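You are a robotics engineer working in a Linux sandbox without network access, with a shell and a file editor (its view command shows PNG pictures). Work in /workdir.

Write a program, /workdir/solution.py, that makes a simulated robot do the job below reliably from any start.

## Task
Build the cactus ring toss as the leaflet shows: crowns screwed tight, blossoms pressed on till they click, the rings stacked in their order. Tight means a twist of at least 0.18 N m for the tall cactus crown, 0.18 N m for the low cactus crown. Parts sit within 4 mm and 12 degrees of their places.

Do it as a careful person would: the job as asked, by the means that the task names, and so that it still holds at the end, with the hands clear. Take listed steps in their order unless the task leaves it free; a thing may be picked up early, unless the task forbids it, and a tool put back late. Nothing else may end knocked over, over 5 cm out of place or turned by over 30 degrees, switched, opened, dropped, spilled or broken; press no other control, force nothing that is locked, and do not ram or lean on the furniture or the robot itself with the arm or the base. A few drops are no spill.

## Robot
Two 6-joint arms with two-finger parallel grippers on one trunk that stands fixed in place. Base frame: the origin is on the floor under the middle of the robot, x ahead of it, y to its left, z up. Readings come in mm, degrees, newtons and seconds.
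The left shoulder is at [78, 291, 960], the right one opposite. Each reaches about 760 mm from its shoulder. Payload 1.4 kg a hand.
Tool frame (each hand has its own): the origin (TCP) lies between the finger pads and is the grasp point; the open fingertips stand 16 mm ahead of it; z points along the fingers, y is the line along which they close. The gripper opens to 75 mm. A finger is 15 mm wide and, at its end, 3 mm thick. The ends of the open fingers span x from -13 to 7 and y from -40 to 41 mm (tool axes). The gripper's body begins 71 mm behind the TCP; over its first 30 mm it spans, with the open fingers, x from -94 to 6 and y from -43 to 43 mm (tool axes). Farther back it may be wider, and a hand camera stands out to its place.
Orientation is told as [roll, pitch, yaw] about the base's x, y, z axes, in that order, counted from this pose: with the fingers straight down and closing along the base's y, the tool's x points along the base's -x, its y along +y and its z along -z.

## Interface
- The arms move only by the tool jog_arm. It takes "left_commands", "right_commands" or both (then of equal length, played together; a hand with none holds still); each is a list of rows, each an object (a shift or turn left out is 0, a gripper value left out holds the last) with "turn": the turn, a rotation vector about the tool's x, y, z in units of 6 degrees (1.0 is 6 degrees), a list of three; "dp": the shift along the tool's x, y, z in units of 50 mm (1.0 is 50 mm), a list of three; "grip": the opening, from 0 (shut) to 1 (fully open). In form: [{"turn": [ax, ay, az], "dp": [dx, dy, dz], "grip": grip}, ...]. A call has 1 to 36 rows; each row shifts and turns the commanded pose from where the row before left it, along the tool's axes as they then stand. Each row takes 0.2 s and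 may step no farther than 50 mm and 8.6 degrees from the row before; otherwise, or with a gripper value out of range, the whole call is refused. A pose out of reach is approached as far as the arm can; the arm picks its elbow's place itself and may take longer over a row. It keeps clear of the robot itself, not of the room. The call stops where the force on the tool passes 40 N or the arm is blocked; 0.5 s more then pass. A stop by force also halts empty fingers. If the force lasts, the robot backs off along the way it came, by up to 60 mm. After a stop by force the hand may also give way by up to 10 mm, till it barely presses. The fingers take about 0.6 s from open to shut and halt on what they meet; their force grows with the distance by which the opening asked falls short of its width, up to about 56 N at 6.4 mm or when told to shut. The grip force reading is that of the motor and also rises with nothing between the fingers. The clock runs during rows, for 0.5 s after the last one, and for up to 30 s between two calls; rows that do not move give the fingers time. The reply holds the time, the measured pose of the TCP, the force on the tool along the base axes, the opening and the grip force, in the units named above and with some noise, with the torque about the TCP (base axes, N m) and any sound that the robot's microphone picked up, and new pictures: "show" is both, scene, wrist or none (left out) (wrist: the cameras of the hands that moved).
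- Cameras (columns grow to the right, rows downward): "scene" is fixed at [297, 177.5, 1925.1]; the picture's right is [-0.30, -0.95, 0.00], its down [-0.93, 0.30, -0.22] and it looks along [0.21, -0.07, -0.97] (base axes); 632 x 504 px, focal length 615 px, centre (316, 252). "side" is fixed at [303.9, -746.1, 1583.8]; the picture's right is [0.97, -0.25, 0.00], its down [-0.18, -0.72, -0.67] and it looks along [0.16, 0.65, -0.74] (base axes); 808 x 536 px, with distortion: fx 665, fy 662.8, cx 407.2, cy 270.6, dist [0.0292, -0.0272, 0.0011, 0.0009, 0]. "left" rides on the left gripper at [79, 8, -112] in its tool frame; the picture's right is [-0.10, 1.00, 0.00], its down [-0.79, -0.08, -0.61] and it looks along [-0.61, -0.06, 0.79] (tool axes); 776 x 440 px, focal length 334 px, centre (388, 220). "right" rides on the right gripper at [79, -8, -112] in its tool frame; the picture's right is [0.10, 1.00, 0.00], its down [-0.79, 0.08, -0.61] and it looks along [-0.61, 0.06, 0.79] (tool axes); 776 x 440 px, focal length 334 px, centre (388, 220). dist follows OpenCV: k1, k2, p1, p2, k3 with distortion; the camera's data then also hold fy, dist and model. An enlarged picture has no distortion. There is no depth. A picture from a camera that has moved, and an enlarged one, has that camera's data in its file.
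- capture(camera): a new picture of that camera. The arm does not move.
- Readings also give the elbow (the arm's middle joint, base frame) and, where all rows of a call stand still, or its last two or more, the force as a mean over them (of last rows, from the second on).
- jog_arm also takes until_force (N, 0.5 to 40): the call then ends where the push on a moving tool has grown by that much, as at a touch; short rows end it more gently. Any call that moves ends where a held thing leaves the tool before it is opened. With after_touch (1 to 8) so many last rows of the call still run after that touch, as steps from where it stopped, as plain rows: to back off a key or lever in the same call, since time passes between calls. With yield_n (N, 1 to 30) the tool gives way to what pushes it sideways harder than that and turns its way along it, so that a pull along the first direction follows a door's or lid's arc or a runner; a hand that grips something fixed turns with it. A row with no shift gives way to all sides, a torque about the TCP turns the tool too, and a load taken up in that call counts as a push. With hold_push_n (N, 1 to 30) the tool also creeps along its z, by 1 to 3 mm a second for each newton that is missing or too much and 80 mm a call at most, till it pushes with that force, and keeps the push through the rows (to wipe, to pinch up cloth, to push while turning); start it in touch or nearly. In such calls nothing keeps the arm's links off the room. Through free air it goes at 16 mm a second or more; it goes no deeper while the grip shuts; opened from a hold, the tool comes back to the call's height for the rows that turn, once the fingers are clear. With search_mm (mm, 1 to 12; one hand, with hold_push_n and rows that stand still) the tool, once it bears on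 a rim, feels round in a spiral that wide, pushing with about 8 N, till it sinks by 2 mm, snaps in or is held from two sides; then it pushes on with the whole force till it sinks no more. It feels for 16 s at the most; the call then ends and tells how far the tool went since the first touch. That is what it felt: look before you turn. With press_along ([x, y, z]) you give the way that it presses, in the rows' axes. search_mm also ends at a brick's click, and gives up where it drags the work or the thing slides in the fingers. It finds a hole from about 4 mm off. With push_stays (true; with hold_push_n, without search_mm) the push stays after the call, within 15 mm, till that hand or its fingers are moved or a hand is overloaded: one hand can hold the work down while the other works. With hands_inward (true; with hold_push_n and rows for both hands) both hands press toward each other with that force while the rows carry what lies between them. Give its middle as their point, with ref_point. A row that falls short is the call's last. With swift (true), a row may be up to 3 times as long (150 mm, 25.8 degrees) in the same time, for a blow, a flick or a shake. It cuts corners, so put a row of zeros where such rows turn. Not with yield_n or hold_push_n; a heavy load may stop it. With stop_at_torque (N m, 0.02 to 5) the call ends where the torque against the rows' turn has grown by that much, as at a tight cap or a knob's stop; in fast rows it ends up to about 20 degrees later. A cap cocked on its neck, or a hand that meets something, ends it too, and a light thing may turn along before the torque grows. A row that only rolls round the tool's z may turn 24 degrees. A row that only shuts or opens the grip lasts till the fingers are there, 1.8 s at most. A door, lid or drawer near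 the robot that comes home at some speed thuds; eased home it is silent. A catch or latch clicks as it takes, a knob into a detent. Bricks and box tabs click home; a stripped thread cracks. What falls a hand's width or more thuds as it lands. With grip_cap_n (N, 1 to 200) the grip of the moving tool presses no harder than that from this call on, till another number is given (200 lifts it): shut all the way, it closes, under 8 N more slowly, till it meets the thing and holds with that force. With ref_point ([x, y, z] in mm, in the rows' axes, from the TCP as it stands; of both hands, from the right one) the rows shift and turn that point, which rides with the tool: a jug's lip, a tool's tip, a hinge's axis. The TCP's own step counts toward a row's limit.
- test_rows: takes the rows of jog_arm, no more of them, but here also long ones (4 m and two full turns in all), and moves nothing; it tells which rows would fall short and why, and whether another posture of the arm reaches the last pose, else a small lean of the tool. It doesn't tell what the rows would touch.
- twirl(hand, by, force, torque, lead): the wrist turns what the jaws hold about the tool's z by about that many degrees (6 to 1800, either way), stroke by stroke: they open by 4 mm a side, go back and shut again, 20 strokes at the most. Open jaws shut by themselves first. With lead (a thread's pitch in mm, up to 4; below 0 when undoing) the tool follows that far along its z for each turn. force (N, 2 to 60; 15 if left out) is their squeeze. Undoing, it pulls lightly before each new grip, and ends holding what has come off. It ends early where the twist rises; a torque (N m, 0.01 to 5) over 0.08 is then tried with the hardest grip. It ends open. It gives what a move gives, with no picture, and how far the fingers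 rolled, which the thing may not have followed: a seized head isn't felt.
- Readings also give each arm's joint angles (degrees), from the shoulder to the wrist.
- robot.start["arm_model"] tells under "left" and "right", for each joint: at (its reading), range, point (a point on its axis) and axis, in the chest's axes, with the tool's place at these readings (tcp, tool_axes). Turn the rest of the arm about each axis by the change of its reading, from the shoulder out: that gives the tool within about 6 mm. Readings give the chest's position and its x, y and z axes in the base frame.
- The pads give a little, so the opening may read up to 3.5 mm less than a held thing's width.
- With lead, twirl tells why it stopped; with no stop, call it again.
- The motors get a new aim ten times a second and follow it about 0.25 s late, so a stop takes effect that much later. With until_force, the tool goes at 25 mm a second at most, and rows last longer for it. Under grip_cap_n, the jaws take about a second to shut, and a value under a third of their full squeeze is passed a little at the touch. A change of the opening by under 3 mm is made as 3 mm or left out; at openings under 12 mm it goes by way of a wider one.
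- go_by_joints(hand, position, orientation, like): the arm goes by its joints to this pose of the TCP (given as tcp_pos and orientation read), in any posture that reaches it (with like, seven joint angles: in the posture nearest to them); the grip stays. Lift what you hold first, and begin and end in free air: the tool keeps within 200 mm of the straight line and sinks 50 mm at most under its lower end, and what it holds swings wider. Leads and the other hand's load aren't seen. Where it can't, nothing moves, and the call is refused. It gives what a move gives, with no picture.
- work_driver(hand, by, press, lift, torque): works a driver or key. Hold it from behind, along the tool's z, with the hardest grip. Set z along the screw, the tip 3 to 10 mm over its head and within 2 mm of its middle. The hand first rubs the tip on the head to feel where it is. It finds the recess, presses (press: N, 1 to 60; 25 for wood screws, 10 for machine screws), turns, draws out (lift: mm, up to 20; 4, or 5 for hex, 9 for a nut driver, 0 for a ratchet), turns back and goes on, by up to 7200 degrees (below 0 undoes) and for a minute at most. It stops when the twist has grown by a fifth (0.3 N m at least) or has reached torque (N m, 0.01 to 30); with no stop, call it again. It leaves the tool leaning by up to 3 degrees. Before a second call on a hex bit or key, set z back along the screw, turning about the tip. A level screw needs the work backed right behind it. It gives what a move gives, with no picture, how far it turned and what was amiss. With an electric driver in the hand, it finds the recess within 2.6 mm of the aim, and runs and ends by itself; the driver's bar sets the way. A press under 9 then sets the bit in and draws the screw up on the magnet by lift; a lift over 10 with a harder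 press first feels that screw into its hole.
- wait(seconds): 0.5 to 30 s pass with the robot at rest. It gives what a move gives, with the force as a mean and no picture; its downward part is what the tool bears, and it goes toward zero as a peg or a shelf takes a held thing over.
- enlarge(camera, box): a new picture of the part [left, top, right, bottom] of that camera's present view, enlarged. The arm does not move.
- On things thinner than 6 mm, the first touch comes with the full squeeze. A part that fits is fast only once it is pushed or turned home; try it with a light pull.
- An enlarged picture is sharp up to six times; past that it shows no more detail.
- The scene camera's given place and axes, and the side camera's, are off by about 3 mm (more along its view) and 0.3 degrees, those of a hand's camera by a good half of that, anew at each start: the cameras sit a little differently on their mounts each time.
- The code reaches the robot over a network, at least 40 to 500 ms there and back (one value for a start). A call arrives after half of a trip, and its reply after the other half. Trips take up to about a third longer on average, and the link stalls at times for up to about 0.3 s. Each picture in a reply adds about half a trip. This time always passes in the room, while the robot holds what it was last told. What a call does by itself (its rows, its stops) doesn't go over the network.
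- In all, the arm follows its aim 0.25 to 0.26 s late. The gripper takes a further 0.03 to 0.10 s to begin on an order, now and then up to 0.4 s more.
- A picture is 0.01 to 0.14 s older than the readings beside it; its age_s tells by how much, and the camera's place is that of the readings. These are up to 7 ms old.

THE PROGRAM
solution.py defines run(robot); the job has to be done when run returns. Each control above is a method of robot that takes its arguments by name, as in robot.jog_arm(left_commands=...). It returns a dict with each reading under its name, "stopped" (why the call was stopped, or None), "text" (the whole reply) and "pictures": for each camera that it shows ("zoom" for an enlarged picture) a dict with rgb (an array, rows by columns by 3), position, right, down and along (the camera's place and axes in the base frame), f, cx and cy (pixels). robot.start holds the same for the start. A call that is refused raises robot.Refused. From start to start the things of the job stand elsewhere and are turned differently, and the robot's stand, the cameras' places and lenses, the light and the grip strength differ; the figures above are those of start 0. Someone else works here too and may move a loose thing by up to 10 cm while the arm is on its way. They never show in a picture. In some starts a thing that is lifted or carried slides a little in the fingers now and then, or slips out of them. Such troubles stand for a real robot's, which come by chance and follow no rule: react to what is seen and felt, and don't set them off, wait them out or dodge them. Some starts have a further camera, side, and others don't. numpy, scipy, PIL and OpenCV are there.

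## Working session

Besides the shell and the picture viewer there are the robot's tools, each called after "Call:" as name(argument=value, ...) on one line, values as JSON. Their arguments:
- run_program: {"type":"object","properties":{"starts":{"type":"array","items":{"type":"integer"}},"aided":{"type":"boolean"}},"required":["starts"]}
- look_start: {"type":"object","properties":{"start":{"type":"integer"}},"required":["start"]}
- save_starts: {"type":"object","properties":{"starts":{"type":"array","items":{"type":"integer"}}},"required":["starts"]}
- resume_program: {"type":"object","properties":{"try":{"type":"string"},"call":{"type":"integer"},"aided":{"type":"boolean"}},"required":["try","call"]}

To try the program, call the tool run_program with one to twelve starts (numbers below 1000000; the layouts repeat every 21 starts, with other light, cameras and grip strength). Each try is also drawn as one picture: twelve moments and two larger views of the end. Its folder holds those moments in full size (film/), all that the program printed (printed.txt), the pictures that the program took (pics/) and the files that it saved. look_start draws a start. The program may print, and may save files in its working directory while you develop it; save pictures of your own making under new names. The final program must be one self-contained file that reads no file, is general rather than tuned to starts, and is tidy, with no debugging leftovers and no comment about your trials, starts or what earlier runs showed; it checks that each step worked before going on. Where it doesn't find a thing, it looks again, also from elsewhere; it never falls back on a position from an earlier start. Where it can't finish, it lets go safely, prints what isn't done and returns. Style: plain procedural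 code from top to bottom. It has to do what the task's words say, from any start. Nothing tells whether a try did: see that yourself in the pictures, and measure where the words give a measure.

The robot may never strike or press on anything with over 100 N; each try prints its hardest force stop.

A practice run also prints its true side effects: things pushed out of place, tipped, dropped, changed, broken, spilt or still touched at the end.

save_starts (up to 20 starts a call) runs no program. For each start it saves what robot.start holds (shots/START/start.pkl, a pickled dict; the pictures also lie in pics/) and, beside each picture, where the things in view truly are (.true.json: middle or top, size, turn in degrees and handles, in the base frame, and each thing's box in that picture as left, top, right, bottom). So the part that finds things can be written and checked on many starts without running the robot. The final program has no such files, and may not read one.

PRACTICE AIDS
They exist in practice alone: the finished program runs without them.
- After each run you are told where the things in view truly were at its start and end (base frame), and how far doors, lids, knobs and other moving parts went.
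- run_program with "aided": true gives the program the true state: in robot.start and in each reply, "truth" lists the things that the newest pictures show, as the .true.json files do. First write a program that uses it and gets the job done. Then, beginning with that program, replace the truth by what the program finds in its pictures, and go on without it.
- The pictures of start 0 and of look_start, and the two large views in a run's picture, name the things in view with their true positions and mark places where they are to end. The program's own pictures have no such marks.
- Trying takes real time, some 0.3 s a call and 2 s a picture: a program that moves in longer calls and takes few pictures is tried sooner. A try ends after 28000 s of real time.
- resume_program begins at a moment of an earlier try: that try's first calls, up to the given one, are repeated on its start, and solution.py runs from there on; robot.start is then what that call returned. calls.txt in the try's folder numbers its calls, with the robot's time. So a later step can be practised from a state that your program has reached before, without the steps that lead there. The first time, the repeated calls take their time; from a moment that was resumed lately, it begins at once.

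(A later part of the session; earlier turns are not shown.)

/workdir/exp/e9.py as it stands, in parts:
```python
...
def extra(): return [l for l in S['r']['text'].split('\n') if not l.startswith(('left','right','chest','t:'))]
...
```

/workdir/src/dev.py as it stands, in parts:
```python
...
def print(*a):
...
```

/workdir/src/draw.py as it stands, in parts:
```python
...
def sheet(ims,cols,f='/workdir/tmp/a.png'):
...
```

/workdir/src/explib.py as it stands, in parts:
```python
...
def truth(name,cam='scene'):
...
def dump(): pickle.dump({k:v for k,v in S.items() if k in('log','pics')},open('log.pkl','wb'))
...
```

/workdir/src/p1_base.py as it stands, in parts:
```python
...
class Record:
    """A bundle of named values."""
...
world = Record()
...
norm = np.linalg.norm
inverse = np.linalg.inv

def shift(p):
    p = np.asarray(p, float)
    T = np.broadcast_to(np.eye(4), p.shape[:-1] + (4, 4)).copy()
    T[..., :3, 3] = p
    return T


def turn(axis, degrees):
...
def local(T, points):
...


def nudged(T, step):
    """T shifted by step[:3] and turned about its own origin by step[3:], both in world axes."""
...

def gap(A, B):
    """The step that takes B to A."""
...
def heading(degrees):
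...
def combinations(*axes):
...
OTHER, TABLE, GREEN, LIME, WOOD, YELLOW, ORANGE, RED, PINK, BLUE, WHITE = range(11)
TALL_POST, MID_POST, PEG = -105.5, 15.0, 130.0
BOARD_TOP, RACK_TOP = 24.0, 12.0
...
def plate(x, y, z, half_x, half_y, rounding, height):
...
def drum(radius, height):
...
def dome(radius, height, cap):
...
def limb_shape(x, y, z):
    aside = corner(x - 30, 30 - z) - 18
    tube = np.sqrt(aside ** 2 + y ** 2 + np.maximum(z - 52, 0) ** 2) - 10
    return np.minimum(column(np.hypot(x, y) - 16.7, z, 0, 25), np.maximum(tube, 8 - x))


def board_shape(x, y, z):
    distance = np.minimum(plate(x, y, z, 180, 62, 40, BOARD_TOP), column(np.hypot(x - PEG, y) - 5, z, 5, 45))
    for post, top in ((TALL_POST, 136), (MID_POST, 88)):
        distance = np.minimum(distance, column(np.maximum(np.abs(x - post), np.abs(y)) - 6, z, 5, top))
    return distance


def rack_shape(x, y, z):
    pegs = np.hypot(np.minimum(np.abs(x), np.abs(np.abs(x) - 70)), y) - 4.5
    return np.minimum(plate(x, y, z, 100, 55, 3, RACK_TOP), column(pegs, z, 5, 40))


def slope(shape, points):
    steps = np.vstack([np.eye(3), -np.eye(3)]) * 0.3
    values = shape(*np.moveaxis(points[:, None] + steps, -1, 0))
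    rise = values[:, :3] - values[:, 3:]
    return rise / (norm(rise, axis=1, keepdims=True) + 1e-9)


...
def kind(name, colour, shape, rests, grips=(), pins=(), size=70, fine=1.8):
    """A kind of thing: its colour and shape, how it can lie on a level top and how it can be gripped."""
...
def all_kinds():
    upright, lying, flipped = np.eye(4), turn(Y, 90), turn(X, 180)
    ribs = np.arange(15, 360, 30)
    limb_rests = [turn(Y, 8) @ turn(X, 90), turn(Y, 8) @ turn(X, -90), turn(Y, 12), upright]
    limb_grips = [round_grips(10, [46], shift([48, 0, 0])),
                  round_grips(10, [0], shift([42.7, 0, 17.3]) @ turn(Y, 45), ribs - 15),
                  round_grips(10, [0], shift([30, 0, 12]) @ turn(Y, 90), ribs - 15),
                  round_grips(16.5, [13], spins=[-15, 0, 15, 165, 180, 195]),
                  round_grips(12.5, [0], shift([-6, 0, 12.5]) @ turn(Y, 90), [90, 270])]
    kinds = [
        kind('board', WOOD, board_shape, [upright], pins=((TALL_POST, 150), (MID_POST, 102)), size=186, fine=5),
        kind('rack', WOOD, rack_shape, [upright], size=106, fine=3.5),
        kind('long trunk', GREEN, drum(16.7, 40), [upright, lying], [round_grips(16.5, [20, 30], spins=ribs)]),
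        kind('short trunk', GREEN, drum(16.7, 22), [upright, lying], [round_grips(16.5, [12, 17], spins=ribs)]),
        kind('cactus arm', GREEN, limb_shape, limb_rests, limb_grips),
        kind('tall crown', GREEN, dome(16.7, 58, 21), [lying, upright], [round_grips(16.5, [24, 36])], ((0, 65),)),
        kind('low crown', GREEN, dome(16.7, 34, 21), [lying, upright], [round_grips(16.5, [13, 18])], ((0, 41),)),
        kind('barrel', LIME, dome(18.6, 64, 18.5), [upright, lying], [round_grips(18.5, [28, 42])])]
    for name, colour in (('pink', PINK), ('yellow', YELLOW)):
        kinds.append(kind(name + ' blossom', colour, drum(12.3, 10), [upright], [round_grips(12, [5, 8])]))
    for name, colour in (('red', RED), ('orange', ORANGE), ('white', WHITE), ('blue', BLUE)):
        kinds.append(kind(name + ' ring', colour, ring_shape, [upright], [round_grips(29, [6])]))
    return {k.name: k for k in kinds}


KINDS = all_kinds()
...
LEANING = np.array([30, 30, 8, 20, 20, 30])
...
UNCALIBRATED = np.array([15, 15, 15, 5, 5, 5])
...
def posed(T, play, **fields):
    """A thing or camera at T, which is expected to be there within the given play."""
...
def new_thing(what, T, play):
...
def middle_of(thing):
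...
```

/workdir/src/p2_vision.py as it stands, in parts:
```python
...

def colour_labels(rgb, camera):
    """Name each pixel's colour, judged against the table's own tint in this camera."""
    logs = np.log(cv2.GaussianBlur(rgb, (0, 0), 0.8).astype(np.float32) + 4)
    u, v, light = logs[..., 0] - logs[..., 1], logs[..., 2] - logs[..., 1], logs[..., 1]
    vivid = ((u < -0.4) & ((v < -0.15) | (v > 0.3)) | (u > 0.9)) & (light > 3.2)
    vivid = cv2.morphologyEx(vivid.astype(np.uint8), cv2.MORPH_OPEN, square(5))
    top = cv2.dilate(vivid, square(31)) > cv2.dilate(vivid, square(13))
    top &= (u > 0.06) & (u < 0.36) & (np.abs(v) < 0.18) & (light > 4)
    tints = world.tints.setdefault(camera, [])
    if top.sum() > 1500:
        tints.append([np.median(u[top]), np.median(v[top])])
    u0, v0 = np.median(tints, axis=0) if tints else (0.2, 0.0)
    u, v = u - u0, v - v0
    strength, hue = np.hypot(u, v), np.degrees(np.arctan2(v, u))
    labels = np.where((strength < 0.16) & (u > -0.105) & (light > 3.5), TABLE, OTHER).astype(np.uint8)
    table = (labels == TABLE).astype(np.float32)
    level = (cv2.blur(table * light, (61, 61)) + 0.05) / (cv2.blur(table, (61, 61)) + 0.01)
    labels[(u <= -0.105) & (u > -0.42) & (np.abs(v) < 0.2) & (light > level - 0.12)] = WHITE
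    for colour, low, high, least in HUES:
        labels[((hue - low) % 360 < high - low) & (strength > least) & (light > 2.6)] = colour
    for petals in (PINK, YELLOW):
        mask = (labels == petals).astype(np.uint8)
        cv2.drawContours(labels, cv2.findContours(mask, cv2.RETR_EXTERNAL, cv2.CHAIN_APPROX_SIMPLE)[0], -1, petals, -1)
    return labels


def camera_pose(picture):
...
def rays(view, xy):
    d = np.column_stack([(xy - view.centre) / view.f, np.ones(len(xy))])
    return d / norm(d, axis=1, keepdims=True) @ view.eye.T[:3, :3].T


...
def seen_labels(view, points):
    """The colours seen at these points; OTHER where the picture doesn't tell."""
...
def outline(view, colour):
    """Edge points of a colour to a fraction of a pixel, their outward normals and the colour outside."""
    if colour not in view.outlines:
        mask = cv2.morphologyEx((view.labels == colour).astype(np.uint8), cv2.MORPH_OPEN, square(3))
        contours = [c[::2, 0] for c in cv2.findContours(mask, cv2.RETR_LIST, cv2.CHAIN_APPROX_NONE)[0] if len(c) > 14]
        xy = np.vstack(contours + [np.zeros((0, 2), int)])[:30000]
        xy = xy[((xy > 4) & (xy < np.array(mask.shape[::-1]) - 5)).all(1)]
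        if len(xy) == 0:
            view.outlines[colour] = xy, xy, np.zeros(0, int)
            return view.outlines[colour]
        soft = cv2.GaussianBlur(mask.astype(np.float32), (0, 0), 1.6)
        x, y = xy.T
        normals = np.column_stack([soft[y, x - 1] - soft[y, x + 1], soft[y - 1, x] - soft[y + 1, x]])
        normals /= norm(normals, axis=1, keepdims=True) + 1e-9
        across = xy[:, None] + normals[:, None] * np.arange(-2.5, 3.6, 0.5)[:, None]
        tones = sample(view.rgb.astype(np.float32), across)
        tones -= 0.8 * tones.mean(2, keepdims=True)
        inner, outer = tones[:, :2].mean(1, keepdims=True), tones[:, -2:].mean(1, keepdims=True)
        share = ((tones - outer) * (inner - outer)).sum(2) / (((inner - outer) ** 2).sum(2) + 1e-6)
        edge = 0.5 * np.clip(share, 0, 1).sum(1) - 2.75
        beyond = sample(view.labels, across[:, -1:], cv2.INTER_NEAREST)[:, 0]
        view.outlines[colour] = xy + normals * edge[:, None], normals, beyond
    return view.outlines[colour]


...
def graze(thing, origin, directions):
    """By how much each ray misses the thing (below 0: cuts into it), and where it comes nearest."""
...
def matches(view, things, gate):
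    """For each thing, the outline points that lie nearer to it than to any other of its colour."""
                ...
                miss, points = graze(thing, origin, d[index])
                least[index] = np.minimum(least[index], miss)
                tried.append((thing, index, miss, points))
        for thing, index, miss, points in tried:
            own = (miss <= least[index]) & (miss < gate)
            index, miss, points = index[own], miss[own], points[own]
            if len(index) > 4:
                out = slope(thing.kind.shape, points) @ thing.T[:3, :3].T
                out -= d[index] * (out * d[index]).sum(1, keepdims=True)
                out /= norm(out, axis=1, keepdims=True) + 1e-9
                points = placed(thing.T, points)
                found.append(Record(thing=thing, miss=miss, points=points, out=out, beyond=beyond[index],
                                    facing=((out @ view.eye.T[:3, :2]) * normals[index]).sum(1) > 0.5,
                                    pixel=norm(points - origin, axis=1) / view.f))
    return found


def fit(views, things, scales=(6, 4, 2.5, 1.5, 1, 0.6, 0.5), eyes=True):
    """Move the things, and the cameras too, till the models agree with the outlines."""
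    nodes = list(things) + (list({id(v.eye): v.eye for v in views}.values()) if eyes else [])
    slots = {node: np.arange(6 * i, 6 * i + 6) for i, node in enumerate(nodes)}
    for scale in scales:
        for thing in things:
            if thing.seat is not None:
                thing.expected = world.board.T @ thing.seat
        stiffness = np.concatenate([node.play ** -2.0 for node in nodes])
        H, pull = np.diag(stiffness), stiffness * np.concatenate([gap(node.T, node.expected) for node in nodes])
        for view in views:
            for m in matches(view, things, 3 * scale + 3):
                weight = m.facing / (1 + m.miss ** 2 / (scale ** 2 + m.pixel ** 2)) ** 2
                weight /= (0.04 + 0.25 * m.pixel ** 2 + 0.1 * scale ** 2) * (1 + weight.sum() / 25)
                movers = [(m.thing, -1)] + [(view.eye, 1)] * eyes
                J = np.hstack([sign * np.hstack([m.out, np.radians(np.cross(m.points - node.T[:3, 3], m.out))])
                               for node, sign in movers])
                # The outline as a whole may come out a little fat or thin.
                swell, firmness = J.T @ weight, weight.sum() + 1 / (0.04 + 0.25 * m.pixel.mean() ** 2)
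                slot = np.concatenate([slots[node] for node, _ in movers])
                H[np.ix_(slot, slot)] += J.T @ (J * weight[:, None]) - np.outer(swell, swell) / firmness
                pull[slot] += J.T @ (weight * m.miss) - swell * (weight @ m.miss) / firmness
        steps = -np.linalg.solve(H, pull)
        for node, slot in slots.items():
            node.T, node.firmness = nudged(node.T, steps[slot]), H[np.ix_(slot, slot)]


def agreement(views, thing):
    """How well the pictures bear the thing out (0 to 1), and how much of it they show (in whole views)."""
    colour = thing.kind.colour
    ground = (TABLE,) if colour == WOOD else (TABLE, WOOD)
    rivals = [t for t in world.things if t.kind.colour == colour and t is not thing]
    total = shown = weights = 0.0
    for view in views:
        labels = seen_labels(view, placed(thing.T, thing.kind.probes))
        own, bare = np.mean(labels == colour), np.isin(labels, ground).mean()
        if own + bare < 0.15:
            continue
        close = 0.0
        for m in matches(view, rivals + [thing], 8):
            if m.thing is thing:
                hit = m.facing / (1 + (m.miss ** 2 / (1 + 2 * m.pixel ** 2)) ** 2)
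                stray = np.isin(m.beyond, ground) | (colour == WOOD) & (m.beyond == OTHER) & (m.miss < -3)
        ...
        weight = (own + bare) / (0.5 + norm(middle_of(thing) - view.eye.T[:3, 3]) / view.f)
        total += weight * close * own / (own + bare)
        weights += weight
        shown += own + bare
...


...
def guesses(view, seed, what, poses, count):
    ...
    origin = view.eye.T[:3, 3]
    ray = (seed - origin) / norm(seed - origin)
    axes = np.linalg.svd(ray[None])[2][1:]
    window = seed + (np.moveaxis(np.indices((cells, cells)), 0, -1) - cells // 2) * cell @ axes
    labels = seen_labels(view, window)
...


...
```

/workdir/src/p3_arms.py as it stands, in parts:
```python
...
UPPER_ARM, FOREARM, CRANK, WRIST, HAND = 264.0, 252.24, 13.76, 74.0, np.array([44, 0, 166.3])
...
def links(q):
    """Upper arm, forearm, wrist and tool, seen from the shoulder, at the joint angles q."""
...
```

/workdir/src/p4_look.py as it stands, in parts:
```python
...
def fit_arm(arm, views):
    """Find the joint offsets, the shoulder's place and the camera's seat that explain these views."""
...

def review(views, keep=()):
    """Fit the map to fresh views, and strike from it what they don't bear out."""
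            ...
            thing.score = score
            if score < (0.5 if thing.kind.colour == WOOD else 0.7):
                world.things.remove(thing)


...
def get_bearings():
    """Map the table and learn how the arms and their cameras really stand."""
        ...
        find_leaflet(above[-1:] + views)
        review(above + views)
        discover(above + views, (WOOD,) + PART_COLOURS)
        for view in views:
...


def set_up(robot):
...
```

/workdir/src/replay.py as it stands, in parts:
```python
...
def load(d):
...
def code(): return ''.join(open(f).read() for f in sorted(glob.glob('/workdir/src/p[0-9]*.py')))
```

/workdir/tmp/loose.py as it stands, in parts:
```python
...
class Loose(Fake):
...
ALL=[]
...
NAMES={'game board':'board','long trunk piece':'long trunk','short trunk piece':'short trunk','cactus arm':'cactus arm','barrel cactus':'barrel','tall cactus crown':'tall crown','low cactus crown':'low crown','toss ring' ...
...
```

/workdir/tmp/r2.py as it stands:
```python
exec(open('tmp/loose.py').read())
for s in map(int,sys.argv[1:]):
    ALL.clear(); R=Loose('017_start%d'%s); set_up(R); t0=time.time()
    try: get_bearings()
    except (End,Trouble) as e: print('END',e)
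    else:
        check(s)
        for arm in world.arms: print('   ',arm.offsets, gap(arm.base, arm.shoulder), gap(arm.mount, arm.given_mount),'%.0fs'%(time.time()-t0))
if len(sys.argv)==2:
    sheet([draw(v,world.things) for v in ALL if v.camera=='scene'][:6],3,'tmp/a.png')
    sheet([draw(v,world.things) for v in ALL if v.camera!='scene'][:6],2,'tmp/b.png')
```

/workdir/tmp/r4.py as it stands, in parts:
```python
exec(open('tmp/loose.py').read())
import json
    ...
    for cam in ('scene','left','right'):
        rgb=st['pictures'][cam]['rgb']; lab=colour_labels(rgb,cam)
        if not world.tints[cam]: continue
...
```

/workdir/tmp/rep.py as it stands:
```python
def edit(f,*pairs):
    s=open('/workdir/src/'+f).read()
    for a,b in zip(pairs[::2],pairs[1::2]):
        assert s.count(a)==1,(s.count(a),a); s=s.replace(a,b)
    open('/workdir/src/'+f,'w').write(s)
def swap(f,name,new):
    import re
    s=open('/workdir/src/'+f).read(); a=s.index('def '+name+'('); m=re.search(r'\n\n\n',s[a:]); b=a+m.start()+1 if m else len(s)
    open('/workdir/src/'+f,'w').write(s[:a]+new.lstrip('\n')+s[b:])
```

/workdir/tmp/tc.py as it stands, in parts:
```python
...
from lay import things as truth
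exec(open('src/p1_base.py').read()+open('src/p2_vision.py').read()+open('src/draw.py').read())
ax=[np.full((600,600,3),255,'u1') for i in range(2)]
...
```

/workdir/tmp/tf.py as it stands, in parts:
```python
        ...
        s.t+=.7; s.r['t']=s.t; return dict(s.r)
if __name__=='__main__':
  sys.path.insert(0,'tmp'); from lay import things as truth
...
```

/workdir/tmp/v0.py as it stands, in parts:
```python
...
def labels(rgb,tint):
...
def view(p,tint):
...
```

```bash
cd /workdir; cat > tmp/e.py <<'E'
exec(open('tmp/rep.py').read())
edit('p2_vision.py',
'''    for petals in (PINK, YELLOW):
        mask = (labels == petals).astype(np.uint8)
        cv2.drawContours(labels, cv2.findContours(mask, cv2.RETR_EXTERNAL, cv2.CHAIN_APPROX_SIMPLE)[0], -1, petals, -1)
    return labels
''','''    # From afar the yellow blossom is as pale as wood, but it is small and bright.
    count, patches, boxes, _ = cv2.connectedComponentsWithStats(np.isin(labels, (WOOD, YELLOW)).astype(np.uint8))
    bright = (np.abs(hue + 89) < 8) & (strength > 0.36) & (light > level - 0.15)
    small = (np.bincount(patches[bright], minlength=count) > 0.25 * boxes[:, 4]) & (boxes[:, 2:4].max(1) < 80)
    labels[small[patches]] = YELLOW
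    labels[filled(labels == GREEN) & (labels == OTHER)] = GREEN
    for petals in (PINK, YELLOW):
        labels[filled(labels == petals)] = petals
    return labels
''',
'''def colour_labels(rgb''','''def filled(mask):
    contours = cv2.findContours(mask.astype(np.uint8), cv2.RETR_EXTERNAL, cv2.CHAIN_APPROX_SIMPLE)[0]
    return cv2.drawContours(np.zeros(mask.shape, np.uint8), contours, -1, 1, -1) > 0


def colour_labels(rgb''',
'''def agreement(views''','''def spill(view, thing, rivals):
    """The share of the thing's rim past which its colour goes on, with no rival to account for it."""
    origin, middle = view.eye.T[:3, 3], middle_of(thing)
    span = np.linspace(-1, 1, 24) * (thing.kind.radius + 10)
    points = middle + np.column_stack(combinations(span, span)) @ np.linalg.svd((middle - origin)[None])[2][1:]
    d = unit(points - origin)
    miss = graze(thing, origin, d)[0] - 1.5 - 1.5 * norm(middle - origin) / view.f
    rim = (miss > 0) & (miss < thing.kind.radius / 5)
    d = d[rim & (seen_labels(view, points) == thing.kind.colour)]
    for rival in rivals:
        d = d[graze(rival, origin, d)[0] > 3] if len(d) else d
    return len(d) / (rim.sum() + 1)


def agreement(views''',
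'''        total += weight * close * own / (own + bare)
''','''        total += weight * close * own / (own + bare) * (1 - spill(view, thing, rivals))
''',
'''    d = np.column_stack([(xy - view.centre) / view.f, np.ones(len(xy))])
    return d / norm(d, axis=1, keepdims=True) @ view.eye.T[:3, :3].T
''','''    return unit(np.column_stack([(xy - view.centre) / view.f, np.ones(len(xy))])) @ view.eye.T[:3, :3].T
''',
'''        normals = np.column_stack([soft[y, x - 1] - soft[y, x + 1], soft[y - 1, x] - soft[y + 1, x]])
        normals /= norm(normals, axis=1, keepdims=True) + 1e-9
''','''        normals = unit(np.column_stack([soft[y, x - 1] - soft[y, x + 1], soft[y - 1, x] - soft[y + 1, x]]))
''',
'''                out -= d[index] * (out * d[index]).sum(1, keepdims=True)
                out /= norm(out, axis=1, keepdims=True) + 1e-9
''','''                out = unit(out - d[index] * (out * d[index]).sum(1, keepdims=True))
''',
'''    ray = (seed - origin) / norm(seed - origin)
    axes = np.linalg.svd(ray[None])[2][1:]
''','''    axes = np.linalg.svd((seed - origin)[None])[2][1:]
''')
edit('p1_base.py','''def shift(p):''','''def unit(v):
    return v / (norm(v, axis=-1, keepdims=True) + 1e-9)


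def shift(p):''','''    rise = values[:, :3] - values[:, 3:]
    return rise / (norm(rise, axis=1, keepdims=True) + 1e-9)
''','''    return unit(values[:, :3] - values[:, 3:])
''')
edit('p4_look.py','def review(views, keep=()):','def review(views, keep=(), least=0.7):',"else 0.7):","else least):","        review(above + views)\n","        review(above + views, least=0.88)\n")
E
python tmp/e.py; (python tmp/r2.py 0 3 4 5 > tmp/o1.txt 2>&1 & python tmp/r2.py 6 14 15 16 17 > tmp/o2.txt 2>&1; wait); cat tmp/o1.txt tmp/o2.txt
```

```text
0 off [16.7  0.1 -3.7] scale 1.0078 rot -0.01 yaw -0.1 n 15 dups 0 rack 1 ['long trunk(0.97)!=tall cactus crown'] MISS [] low [('rack', np.float64(0.84))]
    [ 0.1  0.9 -0.4  0.4 -0.  -1.5] [14.8  2.8 -4.   0.  -0.7  0. ] [ 0.2  2.  -0.5  0.1  0.3 -0.1] 81s
    [-0.2  1.1 -0.2  2.2 -0.7  3.3] [24.7 -4.2 -3.1 -0.4 -0.8  0. ] [ 0.6  0.7 -1.3 -0.1  0.2  0. ] 81s
3 off [ 0.3 -3.1  8.4] scale 1.0081 rot -0.02 yaw 0.5 n 15 dups 0 rack 1 [] MISS [] low [('rack', np.float64(0.74)), ('cactus arm', np.float64(0.76))]
    [-0.4  0.3 -0.2  1.7 -1.  -1.3] [ 4.7 -0.7  4.3 -0.  -0.6  0. ] [ 0.2  1.  -0.6  0.2  0.3 -0. ] 86s
    [-0.2  0.2 -0.7  5.2 -0.8 -2.7] [17.6 -4.4  3.1 -0.4 -0.3  0. ] [-0.9 -2.  -1.2 -0.2  0.3  0. ] 86s
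4 off [13.9  2.1  0.9] scale 1.0092 rot 0.02 yaw 0.2 n 15 dups 0 rack 1 [] MISS [] low []
    [ 0.7  0.7 -0.4 -1.6  1.9 -0.9] [ 4.2  5.2  3.1  0.2 -0.5  0. ] [ 1.1  1.8 -0.9  0.1  0.  -0.1] 55s
    [ 0.   0.4  0.2 -0.9  0.3  1.2] [10.1 -0.1  0.6 -0.1 -0.9  0. ] [-0.1 -0.7 -0.4 -0.2  0.2  0. ] 55s
5 off [11.9 -3.5  1.2] scale 1.0080 rot 0.19 yaw 0.2 n 15 dups 0 rack 1 [] MISS [] low [('short trunk', np.float64(0.73)), ('barrel', np.float64(0.83))]
    [-0.5 -0.2  1.  -2.9 -2.4 -1. ] [-1.4 -5.4 -0.4  0.  -1.3  0. ] [ 1.2 -0.1 -2.1  0.1  0.1 -0. ] 76s
    [ 0.7  0.5 -0.1  1.1  1.9 -0.8] [15.6 -3.5  1.2  0.  -0.6  0. ] [-0.4 -1.  -1.2 -0.2  0.1  0. ] 76s
6 off [-0.7 -2.9 -4.4] scale 1.0075 rot -0.41 yaw -0.4 n 15 dups 0 rack 1 ['low crown(0.78)!=long trunk piece'] MISS [] low [('rack', np.float64(0.8)), ('low crown', np.float64(0.78))]
    [-0.4  0.4  0.2 -2.1  0.5 -0.9] [-8.6  3.1 -5.3  0.1 -1.   0. ] [-0.5  0.2 -0.1  0.3  0.2 -0. ] 84s
    [-0.9  0.8 -0.6  1.  -0.9  1.7] [-1.2 -2.5 -4.3 -0.1 -0.5  0. ] [-2.3  0.3  0.9 -0.1  0.   0. ] 84s
14 off [15.5 -2.3  2.4] scale 1.0069 rot -0.03 yaw 0.2 n 16 dups 1 rack 1 ['low crown(0.92)!=long trunk piece', 'short trunk(0.74)!=cactus arm'] MISS [] low [('short trunk', np.float64(0.74))]
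    [ 0.1  0.6 -0.1  0.1 -0.1 -1. ] [14.5  1.5  2.2  0.2 -0.9  0. ] [ 0.9  0.6 -0.5  0.1  0.2 -0. ] 77s
    [-0.1  0.1 -0.1 -2.7 -0.1  1.7] [ 2.8 -4.   2.2  0.1 -0.8  0. ] [ 0.8 -1.  -0.5 -0.1  0.1  0. ] 77s
15 off [ 7.6 -3.2 -6.8] scale 1.0067 rot 0.11 yaw 0.1 n 16 dups 1 rack 1 ['short trunk(0.67)!=cactus arm', 'cactus arm(0.56)!=cactus arm'] MISS [] low [('rack', np.float64(0.77)), ('short trunk', np.float64(0.67)), ('cactus arm', np.float64(0.56)), ('barrel', np.float64(0.84))]
    [ 0.4  0.3  0.2  4.2  1.2 -1. ] [ 23.5   0.8 -10.2   0.3  -0.9   0. ] [-0.9  0.7  1.5  0.1  0.2 -0. ] 79s
    [ 0.1  0.8 -0.1 -2.1  0.3  2.4] [-4.2 -4.4 -5.3 -0.2 -1.1  0. ] [-0.2 -1.4 -0.2 -0.1  0.3  0.1] 79s
16 off [ 5.1 -3.2  0.8] scale 1.0062 rot -0.09 yaw 0.1 n 15 dups 0 rack 1 [] MISS [] low [('rack', np.float64(0.82))]
    [-0.4  0.1 -0.3  0.1 -0.4  0.4] [ 2.5 -2.7 -1.5 -0.2 -0.6  0. ] [-0.4  0.6  0.7 -0.   0.2 -0. ] 78s
    [ 0.5  0.5  0.  -2.9  2.  -1.5] [-9.   1.4  0.4 -0.1 -1.1  0. ] [-1.  -0.2 -0.2 -0.   0.2 -0. ] 78s
17 off [13.3  0.7  1. ] scale 1.0077 rot -0.11 yaw -0.5 n 15 dups 0 rack 1 ['low crown(0.92)!=long trunk piece'] MISS [] low [('board', np.float64(0.78))]
    [-0.2  0.9 -0.5  4.2 -0.5 -2.1] [28.   4.  -3.2  0.2 -0.8  0. ] [-0.8  0.8  0.9  0.2  0.2 -0. ] 66s
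    [-0.1  0.5 -0.4 -2.1  0.9  1.9] [-1.1 -0.2  1.1  0.1 -0.9  0. ] [ 1.   0.1 -1.1  0.   0.2  0. ] 66s
```

```bash
cd /workdir; cat > tmp/anchor.py <<'E'
exec(open('tmp/loose.py').read())
# truth-anchored fit; caches views and things
for s in map(int,sys.argv[1:]):
    ALL.clear(); R=Loose('017_start%d'%s); set_up(R); get_bearings()
    tr=[u for u in truth(s) if u['name'] in NAMES]; C=np.array([u['centre'] for u in tr])
    parts=[t for t in world.things if t.kind.name!='rack']; M=np.array([middle_of(t) for t in parts])
    near=lambda M:norm(M[:,None,:2]-C[None,:,:2],axis=2).argmin(1)
    off=np.median(M-C[near(M)],axis=0); j=near(M-off); keep=[]
    for v in ALL: 
        if v.eye.play is not UNCALIBRATED or v.camera!='scene': v.eye.T[:3,3]-=off; v.eye.expected=v.eye.T.copy(); v.eye.play=UNCALIBRATED
    for t in world.things:
        t.T[:3,3]-=off; t.expected=t.T.copy()
        if t.kind.name=='rack': t.T[2,3]=t.expected[2,3]=720; keep.append(t); continue
        u=tr[j[parts.index(t)]]; nm=NAMES[u['name']]
        if 'arm' in nm or 'crown' in nm:
            if nm==t.kind.name and t.score>.9: t.play=LEANING; keep.append(t)
            continue
        k=t.kind if nm in t.kind.name else KINDS[nm]
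        if any(norm(x.T[:2,3]-u['centre'][:2])<1 for x in keep): continue
        keep.append(new_thing(k,shift([*u['centre'][:2],720])@turn(Z,u['yaw']),np.array([.3,.3,.05,.05,.05,.4]) if nm!='board' else np.array([.4,.4,.05,.02,.02,.5])))
    world.things=keep; world.board=[t for t in keep if t.kind.name=='board'][0]; world.table=720
    fit(ALL,keep,(4,3,2,1.5,1,1,.6,.5,.5))
    st=R.start['pictures']['scene']; print(s,'scene err',gap(world.scene_eye.T,camera_pose(st)),'board',gap(world.board.T,world.board.expected))
    for arm in world.arms:
        V=[v for v in ALL if v.camera==arm.name]; E=[v.eye.T.copy() for v in V]; fit_arm(arm,V)
        r=np.array([gap(v.eye.T,e) for v,e in zip(V,E)])
        print('   ',arm.offsets, gap(arm.base, arm.shoulder), gap(arm.mount, arm.given_mount),'res',np.round(np.median(norm(r[:,:3],axis=1)),2),np.round(np.median(norm(r[:,3:],axis=1)),2),norm(r[:,:3],axis=1))
        for v,e in zip(V,E): v.eye.T=e
    pickle.dump(([(v.camera,v.eye.T,v.eye.firmness,cv2.imencode('.png',v.rgb)[1],cv2.imencode('.png',v.labels)[1],v.f,v.centre,getattr(v,'q',None)) for v in ALL],[(t.kind.name,t.T,t.expected,t.play) for t in keep],[a.given_mount for a in world.arms]),open('tmp/anch%d.pkl'%s,'wb'))
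E
(python tmp/anchor.py 0 3 4 5 > tmp/o1.txt 2>&1 & python tmp/anchor.py 6 14 15 16 17 > tmp/o2.txt 2>&1; wait); cat tmp/o1.txt tmp/o2.txt
```

```text
0 scene err [-11.7  -4.2  -0.2   0.   -0.2  -0. ] board [ 1.3  0.2  0.1 -0.   0.  -0.2]
    [ 0.   0.4 -0.1  0.7 -0.  -1.5] [ 1.   1.8 -2.7  0.1 -0.5  0. ] [-0.   2.2 -0.7  0.1  0.3 -0.1] res 1.67 0.26 [5.1 3.1 0.9 0.7 1.7 0.6 3.4]
    [-0.2  0.7  0.1  2.4 -0.7  3.4] [10.4 -3.8 -1.5 -0.3 -0.7  0. ] [ 0.2  0.6 -1.2 -0.2  0.3  0. ] res 1.97 0.37 [1.3 3.5 0.6 1.3 2.5 2.  2.9]
3 scene err [-1.7  1.6 -8.  -0.2 -0.1 -0.1] board [0.2 0.2 0.1 0.  0.  0.5]
    [-0.3  0.3  0.1  1.4 -1.  -1.3] [ 4.8  1.6 -2.7 -0.  -0.5  0. ] [-0.   0.9  0.1  0.1  0.3 -0. ] res 1.09 0.23 [6.4 5.1 0.9 0.9 1.1 0.5 6.1]
    [-0.2  0.5 -0.6  4.9 -0.8 -2.8] [17.7 -0.4 -3.4 -0.4 -0.3  0. ] [-0.4 -2.  -0.4 -0.2  0.2  0. ] res 1.25 0.28 [1.3 0.5 1.2 1.7 1.9 0.8 3. ]
4 scene err [-6.8  2.8 -0.8 -0.4  0.   0.1] board [1.  0.9 0.  0.  0.  0.1]
    [ 0.8  0.3  0.1 -1.7  1.9 -0.8] [-7.9  2.   1.2  0.2 -0.3  0. ] [ 0.6  2.1 -0.9  0.2 -0.  -0.1] res 1.52 0.33 [8.7 1.5 0.9 1.2 1.9 0.7 6.1]
    [ 0.1 -0.1  1.  -1.   0.3  1.3] [-0.5  0.1 -1.3 -0.1 -0.7  0. ] [-0.4 -0.5 -0.7 -0.2  0.2  0. ] res 1.44 0.18 [1.8 4.1 1.4 0.7 1.1 0.6 1.7]
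5 scene err [-9.9  3.8 -0.7 -0.4 -0.6 -0. ] board [ 0.7 -0.   0.1  0.   0.   0. ]
    [-0.8 -0.5  1.4 -2.9 -2.4 -1. ] [-9.9 -1.2 -1.7  0.1 -1.1  0. ] [ 1.3 -0.  -1.8  0.2  0.  -0. ] res 0.92 0.21 [0.9 2.4 0.7 1.  0.5 0.1 2.6]
    [ 0.6  0.3  0.3  1.   1.9 -0.7] [ 5.1  1.4 -0.7  0.1 -0.6  0. ] [-0.7 -0.9 -0.7 -0.1  0.1  0. ] res 1.14 0.29 [1.1 3.5 1.1 0.3 1.3 0.5 1.8]
6 scene err [-4.3  3.5  3.2 -0.1 -0.3  0.4] board [ 0.6  0.   0.1 -0.   0.   0. ]
    [-0.   0.2  0.4 -2.1  0.5 -0.9] [-9.   3.1 -2.4  0.1 -1.   0. ] [-0.7 -0.1 -0.   0.2  0.2 -0. ] res 0.65 0.2 [5.5 0.5 1.1 0.5 0.2 0.6 1.8]
    [-0.4  0.5 -0.3  1.  -1.1  1.8] [ 3.5 -1.4 -1.2 -0.3 -0.4  0. ] [-2.2  0.5  1.2 -0.  -0.   0. ] res 1.27 0.15 [1.1 1.4 1.  1.3 2.1 0.5 1.8]
14 scene err [-6.8  0.7  0.5 -0.3  0.   0.2] board [0.9 0.6 0.  0.  0.  0.2]
    [-0.1  0.2  0.4  0.1 -0.1 -1.2] [ 1.9  2.4  0.   0.3 -0.7  0. ] [-0.   1.2 -0.4  0.1  0.2 -0. ] res 1.05 0.2 [1.3 1.  1.  0.5 1.2 0.4 1.9]
    [-0.   0.   0.2 -2.7 -0.2  1.7] [-10.8  -2.1   1.    0.2  -0.6   0. ] [ 0.1 -1.1 -0.3 -0.1  0.1  0. ] res 1.01 0.25 [2.1 1.1 1.3 0.7 0.8 0.7 1. ]
15 scene err [-4.4 -1.9  4.3  0.1 -0.1  0.1] board [ 1.1  0.2  0.1  0.   0.  -0. ]
    [ 0.3 -0.   0.4  4.2  1.1 -1. ] [17.9  3.  -4.1  0.4 -0.6  0. ] [-1.7  0.7  0.8  0.1  0.3 -0. ] res 2.01 0.29 [2.8 2.5 1.1 0.8 2.  1.2 3.2]
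    [ 0.   0.5  0.1 -2.   0.2  2.4] [-10.3  -0.8  -0.3  -0.2  -1.    0. ] [-0.6 -1.6 -0.5 -0.1  0.2  0.1] res 0.85 0.23 [1.8 0.9 0.7 0.2 1.  0.8 1.4]
16 scene err [-2.9  3.2 -0.8 -0.1 -0.1  0.2] board [0.9 0.9 0.1 0.  0.  0.2]
    [-0.3 -0.3  0.1 -0.  -0.5  0.4] [-1.7 -0.2 -3.2 -0.2 -0.4  0. ] [-0.9  0.7  0.6  0.   0.1 -0. ] res 0.96 0.23 [1.6 1.1 1.1 0.1 0.4 1.  0.6]
    [ 0.7  0.5  0.1 -3.   2.  -1.4] [-12.4   4.8  -1.   -0.1  -1.1   0. ] [-0.8 -0.4 -0.   0.   0.2  0. ] res 0.52 0.17 [2.7 1.4 0.5 0.2 0.5 0.5 1.3]
17 scene err [-5.8 -5.8  1.9  0.3 -0.2 -0. ] board [ 1.5  0.6  0.   0.   0.  -0.4]
    [-0.2  0.6 -0.2  4.2 -0.3 -2.1] [16.7  2.8 -3.5  0.2 -0.7  0. ] [-1.1  0.9  1.2  0.1  0.2 -0. ] res 1.81 0.27 [3.5 0.6 2.1 1.6 1.8 1.1 1.8]
    [ 0.2  0.   0.4 -2.3  0.8  1.9] [-9.6 -1.7  1.2  0.2 -0.6  0. ] [ 1.1 -0.2 -0.5  0.1  0.2  0. ] res 1.67 0.23 [2.3 1.7 1.1 0.7 1.7 1.2 3.3]
```

```bash
cd /workdir; cat > tmp/sh.py <<'E'
exec(open('tmp/loose.py').read())
def loadanch(s):
    V,T,G=pickle.load(open('tmp/anch%d.pkl'%s,'rb')); se=None; views=[]
    for cam,E,F,rgb,lab,f,c,q in V:
        eye=posed(E,UNCALIBRATED); eye.firmness=F
        if cam=='scene': eye=se=se or eye
        views.append(Record(camera=cam,eye=eye,rgb=cv2.imdecode(rgb,1),labels=cv2.imdecode(lab,0),outlines={},f=f,centre=c,q=q))
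    things=[]
    for n,P,E,play in T:
        t=new_thing(KINDS[n],E,play); t.T=P; things.append(t)
    return views,things,G
if __name__=='__main__':
  D={}
  for s in (0,3,4,5,6,14,15,16,17):
    views,things,G=loadanch(s); world.things=things
    for v in views:
        for m in matches(v,things,6):
            k=m.facing&(np.abs(m.miss)<5)&(m.pixel<1.1)
            D.setdefault(m.thing.kind.name.split()[-1] if m.thing.kind.colour not in(GREEN,) else m.thing.kind.name,[]).append(np.column_stack([local(m.thing.T,m.points),m.out@m.thing.T[:3,:3],m.miss,m.pixel,m.beyond,np.full(len(k),v.camera=='scene')])[k])
  ims=[]
  for n,d in D.items():
    d=np.vstack(d); P=d[:,:3]; O=d[:,3:6]; Q=P+O*d[:,6:7]
    print(n,len(d),'median miss hand %.2f scene %.2f'%(np.median(d[d[:,9]==0,6]),np.median(d[d[:,9]==1,6])))
    im=np.full((400,460,3),255,'u1')
    if n in('board','rack'):
        big=np.full((400,920,3),255,'u1')
        sc=2.4 if n=='board' else 3.4
        for p,o,ms in zip(P,O,d[:,6]):
            if p[2]<(25 if n=='board' else 13):
                q=p[:2]+unit(o[:2])*ms*4; cv2.circle(big,(int(460+q[0]*sc),int(200-q[1]*sc)),0,(255,0,0) if p[2]<5 else (0,0,255)); cv2.circle(big,(int(460+p[0]*sc),int(200-p[1]*sc)),0,(0,0,0))
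        ims+=[big[:,:460],big[:,460:]]
        top=P[:,2]>(20 if n=='board' else 9); low=P[:,2]<4; body=P[:,2]<(25 if n=='board' else 13)
        for nm,k in (('top',top&body),('low',low)):
            print('  ',nm,[(a,round(np.median(d[k&c,6]),2),int((k&c).sum())) for a,c in (('ends',np.abs(O[:,0])>3*np.abs(O[:,1])),('sides',np.abs(O[:,1])>3*np.abs(O[:,0])),('corner',np.abs(np.abs(O[:,0])-np.abs(O[:,1]))<.3))])
        if n=='board':
            for x in (TALL_POST,MID_POST,PEG):
                k=(np.abs(P[:,0]-x)<12)&(P[:,2]>30)&(np.abs(O[:,2])<.6)
                if k.sum()>10: print('  post',x,k.sum(),np.round(np.linalg.lstsq(np.c_[O[k,:2],np.ones(k.sum())],np.clip(d[k,6],-2,2),rcond=None)[0],2).tolist())
        continue
    rr=(lambda A:A[:,0]) if 'arm' in n else (lambda A:np.hypot(A[:,0],A[:,1])); x0=120 if 'arm' in n else 60; sc=5.5 if 'arm' in n or 'tall' in n or 'barrel' in n else 8
    k=np.abs(O[:,1])<.4 if 'arm' in n else np.ones(len(d),bool)
    for A,c in ((Q[k],(255,0,0)),(P[k],(0,0,255))):
        for r,z in zip(rr(A),A[:,2]): cv2.circle(im,(int(x0+r*sc),int(380-z*sc)),0,c)
    cv2.putText(im,n,(300,20),0,.6,0); ims.append(im)
  sheet(ims,4)
E
python tmp/sh.py
```

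```text
low crown 3542 median miss hand -0.25 scene -0.06
cactus arm 7323 median miss hand -0.37 scene -0.12
long trunk 7636 median miss hand -0.68 scene -0.89
short trunk 3980 median miss hand -0.75 scene -0.94
barrel 2663 median miss hand -0.84 scene -0.84
board 16680 median miss hand -0.69 scene -0.20
   top [('ends', np.float64(-0.01), 1322), ('sides', np.float64(-0.01), 1940), ('corner', np.float64(-0.23), 884)]
   low [('ends', np.float64(-0.62), 1368), ('sides', np.float64(-0.37), 6012), ('corner', np.float64(-0.68), 1064)]
  post -105.5 1141 [0.09, -0.29, -0.03]
  post 15.0 332 [-0.2, -0.19, -0.04]
rack 8384 median miss hand -0.20 scene -0.13
   top [('ends', np.float64(-0.46), 1372), ('sides', np.float64(0.01), 3203), ('corner', np.float64(-1.36), 34)]
   low [('ends', np.float64(-0.46), 1568), ('sides', np.float64(-0.11), 1689), ('corner', np.float64(-0.97), 26)]
blossom 6387 median miss hand -0.05 scene 0.07
ring 15511 median miss hand -0.12 scene 0.02
tall crown 3743 median miss hand -0.13 scene 0.03
```

View /workdir/tmp/a.png

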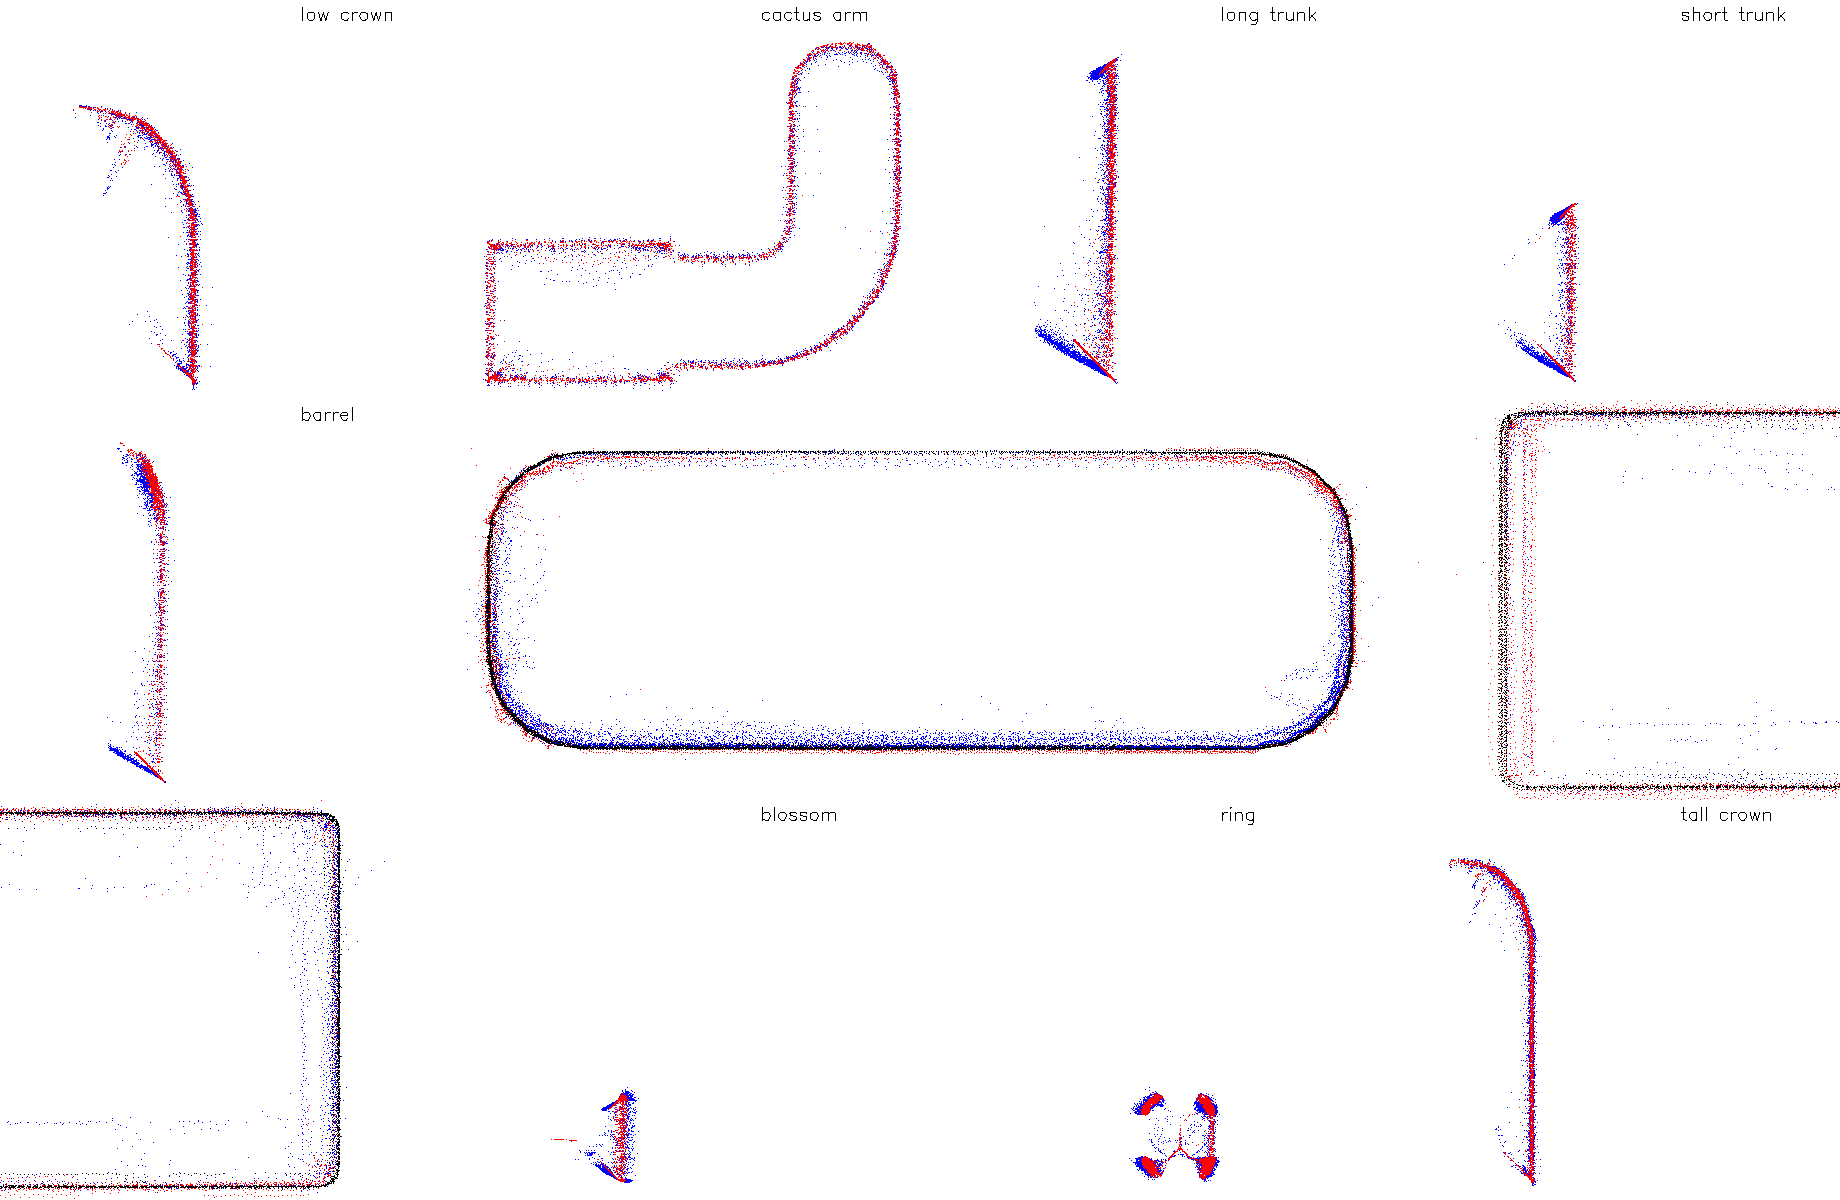

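```bash
cd /workdir; cat > tmp/e.py <<'E'
exec(open('tmp/rep.py').read())
edit('p2_vision.py',
'''                weight = m.facing / (1 + m.miss ** 2 / (scale ** 2 + m.pixel ** 2)) ** 2
''','''                # Edges that lie in a shadow on the table tell less.
                weight = np.where((m.beyond == OTHER) & (m.points[:, 2] < world.table + 5), 0.2, 1) * m.facing
                weight /= (1 + m.miss ** 2 / (scale ** 2 + m.pixel ** 2)) ** 2
''')
edit('p1_base.py','plate(x, y, z, 180, 62, 40, BOARD_TOP)','plate(x, y, z, 179.8, 61.8, 41, BOARD_TOP)','plate(x, y, z, 100, 55, 3,','plate(x, y, z, 99.5, 55, 5,',
'drum(16.7, 40)','drum(16.1, 40)','drum(16.7, 22)','drum(16.1, 22)','np.hypot(x, y) - 16.7, z, 0, 25)','np.hypot(x, y) - 16.3, z, 0, 24.5)','dome(18.6, 64, 18.5)','dome(17.9, 64, 18.5)','dome(16.7, 58','dome(16.6, 58','dome(16.7, 34','dome(16.5, 34')
E
python tmp/e.py; cat > tmp/cal.py <<'E'
__name__='x'; exec(open('tmp/sh.py').read())
data=[]
for s in (0,3,4,5,6,14,15,16,17):
    views,things,G=loadanch(s); world.things=things; world.table=720; world.board=[t for t in things if t.kind.name=='board'][0]
    fit(views,things,(1.5,1,.6,.5,.5)); print(s,gap(world.board.T,world.board.expected)[[0,1,5]],end=' ')
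    for name,side,g in (('left',1,G[0]),('right',-1,G[1])):
        V=[v for v in views if v.camera==name]; data.append((side,g,np.array([v.q for v in V]),[v.eye.T for v in V],[v.eye.firmness for v in V]))
pickle.dump(data,open('tmp/caldata.pkl','wb'))
E
python tmp/cal.py; cat > tmp/cal2.py <<'E'
import sys; sys.path[:0]=['src','tmp']; from replay import *
exec(code()); np.set_printoptions(precision=2)
data=pickle.load(open('tmp/caldata.pkl','rb'))
def grav(q):
    L=links(q); sw=heading(q[:,0]); r=[(l[:,:3,3]*sw).sum(1) for l in L]; W=(L[2]@shift([0,0,WRIST]))[:,:3,3]; H=(L[3]@shift([-44,0,-100]))[:,:3,3]; h=(H*sw).sum(1)
    t=np.zeros((len(q),6)); t[:,3]=(h-r[2])/150; t[:,2]=(h-r[1]+.6*(r[2]-r[1]))/500; t[:,1]=(h-20+.6*(r[2]-20)+1.0*(r[1]-20))/900
    t[:,4]=-np.cross(H-W,L[2][:,:3,0])[:,2]/80*-1
    return t
def run(name,extra,prior,base=15,tilt=.4):
    X=[];C=[];Rs=[]
    for side,g,q,E,F in data:
        sh=shift([60,300*side,960]); slack=np.diag([.1]*3+[.002]*3); wh=[np.linalg.cholesky(inverse(inverse(f)+slack)).T for f in F]; G=grav(q)
        lee=np.array([2.5]*6+[base,base,base,tilt,tilt]+[1.8]*3+[.2]*3+prior)
        def f(x,raw=False):
            eyes=nudged(sh,np.r_[x[6:11],0])@links(q+x[:6]+extra(x[17:],G,q))[3]@nudged(g,x[11:17])
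            m=np.array([w@gap(e,T) for w,e,T in zip(wh,eyes,E)])
            return m if raw else np.r_[(m/np.sqrt(1+norm(m,axis=1,keepdims=True)/4)).ravel(),x/lee]
        r=least_squares(f,np.zeros(len(lee)),x_scale=lee); X.append(r.x); C.append(2*r.cost); Rs.append(norm(f(r.x,True),axis=1))
    X=np.array(X); print(name,'cost',np.round(np.median(C),1),np.round(np.mean(C),1),'\n  mean',X.mean(0),'\n  sd  ',X.std(0),'\n  res',np.median([r for r in Rs if len(r)==7],axis=0)); return X
X=run('plain',lambda x,G,q:0,[])
print(np.linalg.lstsq(np.c_[X[:,:6],np.ones(len(X))],X[:,6:9],rcond=None)[0].T)
run('tilt2',lambda x,G,q:0,[],tilt=2)
run('grav',lambda x,G,q:G*np.r_[0,x,0],[2,2,2,2])
run('gain',lambda x,G,q:(q-[0,40,80,20,0,0])/57*x,[1]*6)
E
python tmp/cal2.py
```

```text
0 [ 1.   0.1 -0.1] 3 [0.  0.  0.5] 4 [0.8 0.8 0.2] 5 [ 0.5 -0.1  0. ] 6 [ 0.5 -0.1  0.1] 14 [0.7 0.4 0.2] 15 [ 0.9 -0.   0. ] 16 [0.9 0.8 0.2] 17 [ 1.3  0.7 -0.4] plain cost 77.9 81.1 
  mean [ 0.02  0.21  0.2   0.25  0.13 -0.11  0.98  0.68 -3.19 -0.01 -0.74 -0.65  0.06 -1.15  0.    0.17 -0.  ] 
  sd   [ 0.39  0.31  0.39  2.58  1.15  1.72 10.66  2.09  2.47  0.24  0.27  1.01  1.12  1.08  0.14  0.1   0.03] 
  res [3.04 3.6  5.2  3.43 5.06 2.59 8.03]
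[[-1.03  0.99  3.67  4.33  0.45  0.15 -1.07]
 [-5.83  1.28  0.39 -0.04  2.75 -0.89 -0.01]
 [-0.05  1.76 -0.2  -0.58  0.42  0.38 -3.37]]Traceback (most recent call last):
  File "/workdir/tmp/cal2.py", line 22, in <module>
    run('tilt2',lambda x,G,q:0,[],tilt=2)
    ~~~^^^^^^^^^^^^^^^^^^^^^^^^^^^^^^^^^^
  File "/workdir/tmp/cal2.py", line 12, in run
    sh=shift([60,300*side,960]); slack=np.diag([.1]*3+[.002]*3); wh=[np.linalg.cholesky(inverse(inverse(f)+slack)).T for f in F]; G=grav(q)
                                                                                                                                    ~~~~^^^
  File "/workdir/tmp/cal2.py", line 5, in grav
    L=links(q); sw=heading(q[:,0]); r=[(l[:,:3,3]*sw).sum(1) for l in L]; W=(L[2]@shift([0,0,WRIST]))[:,:3,3]; H=(L[3]@shift([-44,0,-100]))[:,:3,3]; h=(H*sw).sum(1)
  File "<string>", line 644, in links
  File "<string>", line 52, in turn
IndexError: arrays used as indices must be of integer (or boolean) type
```

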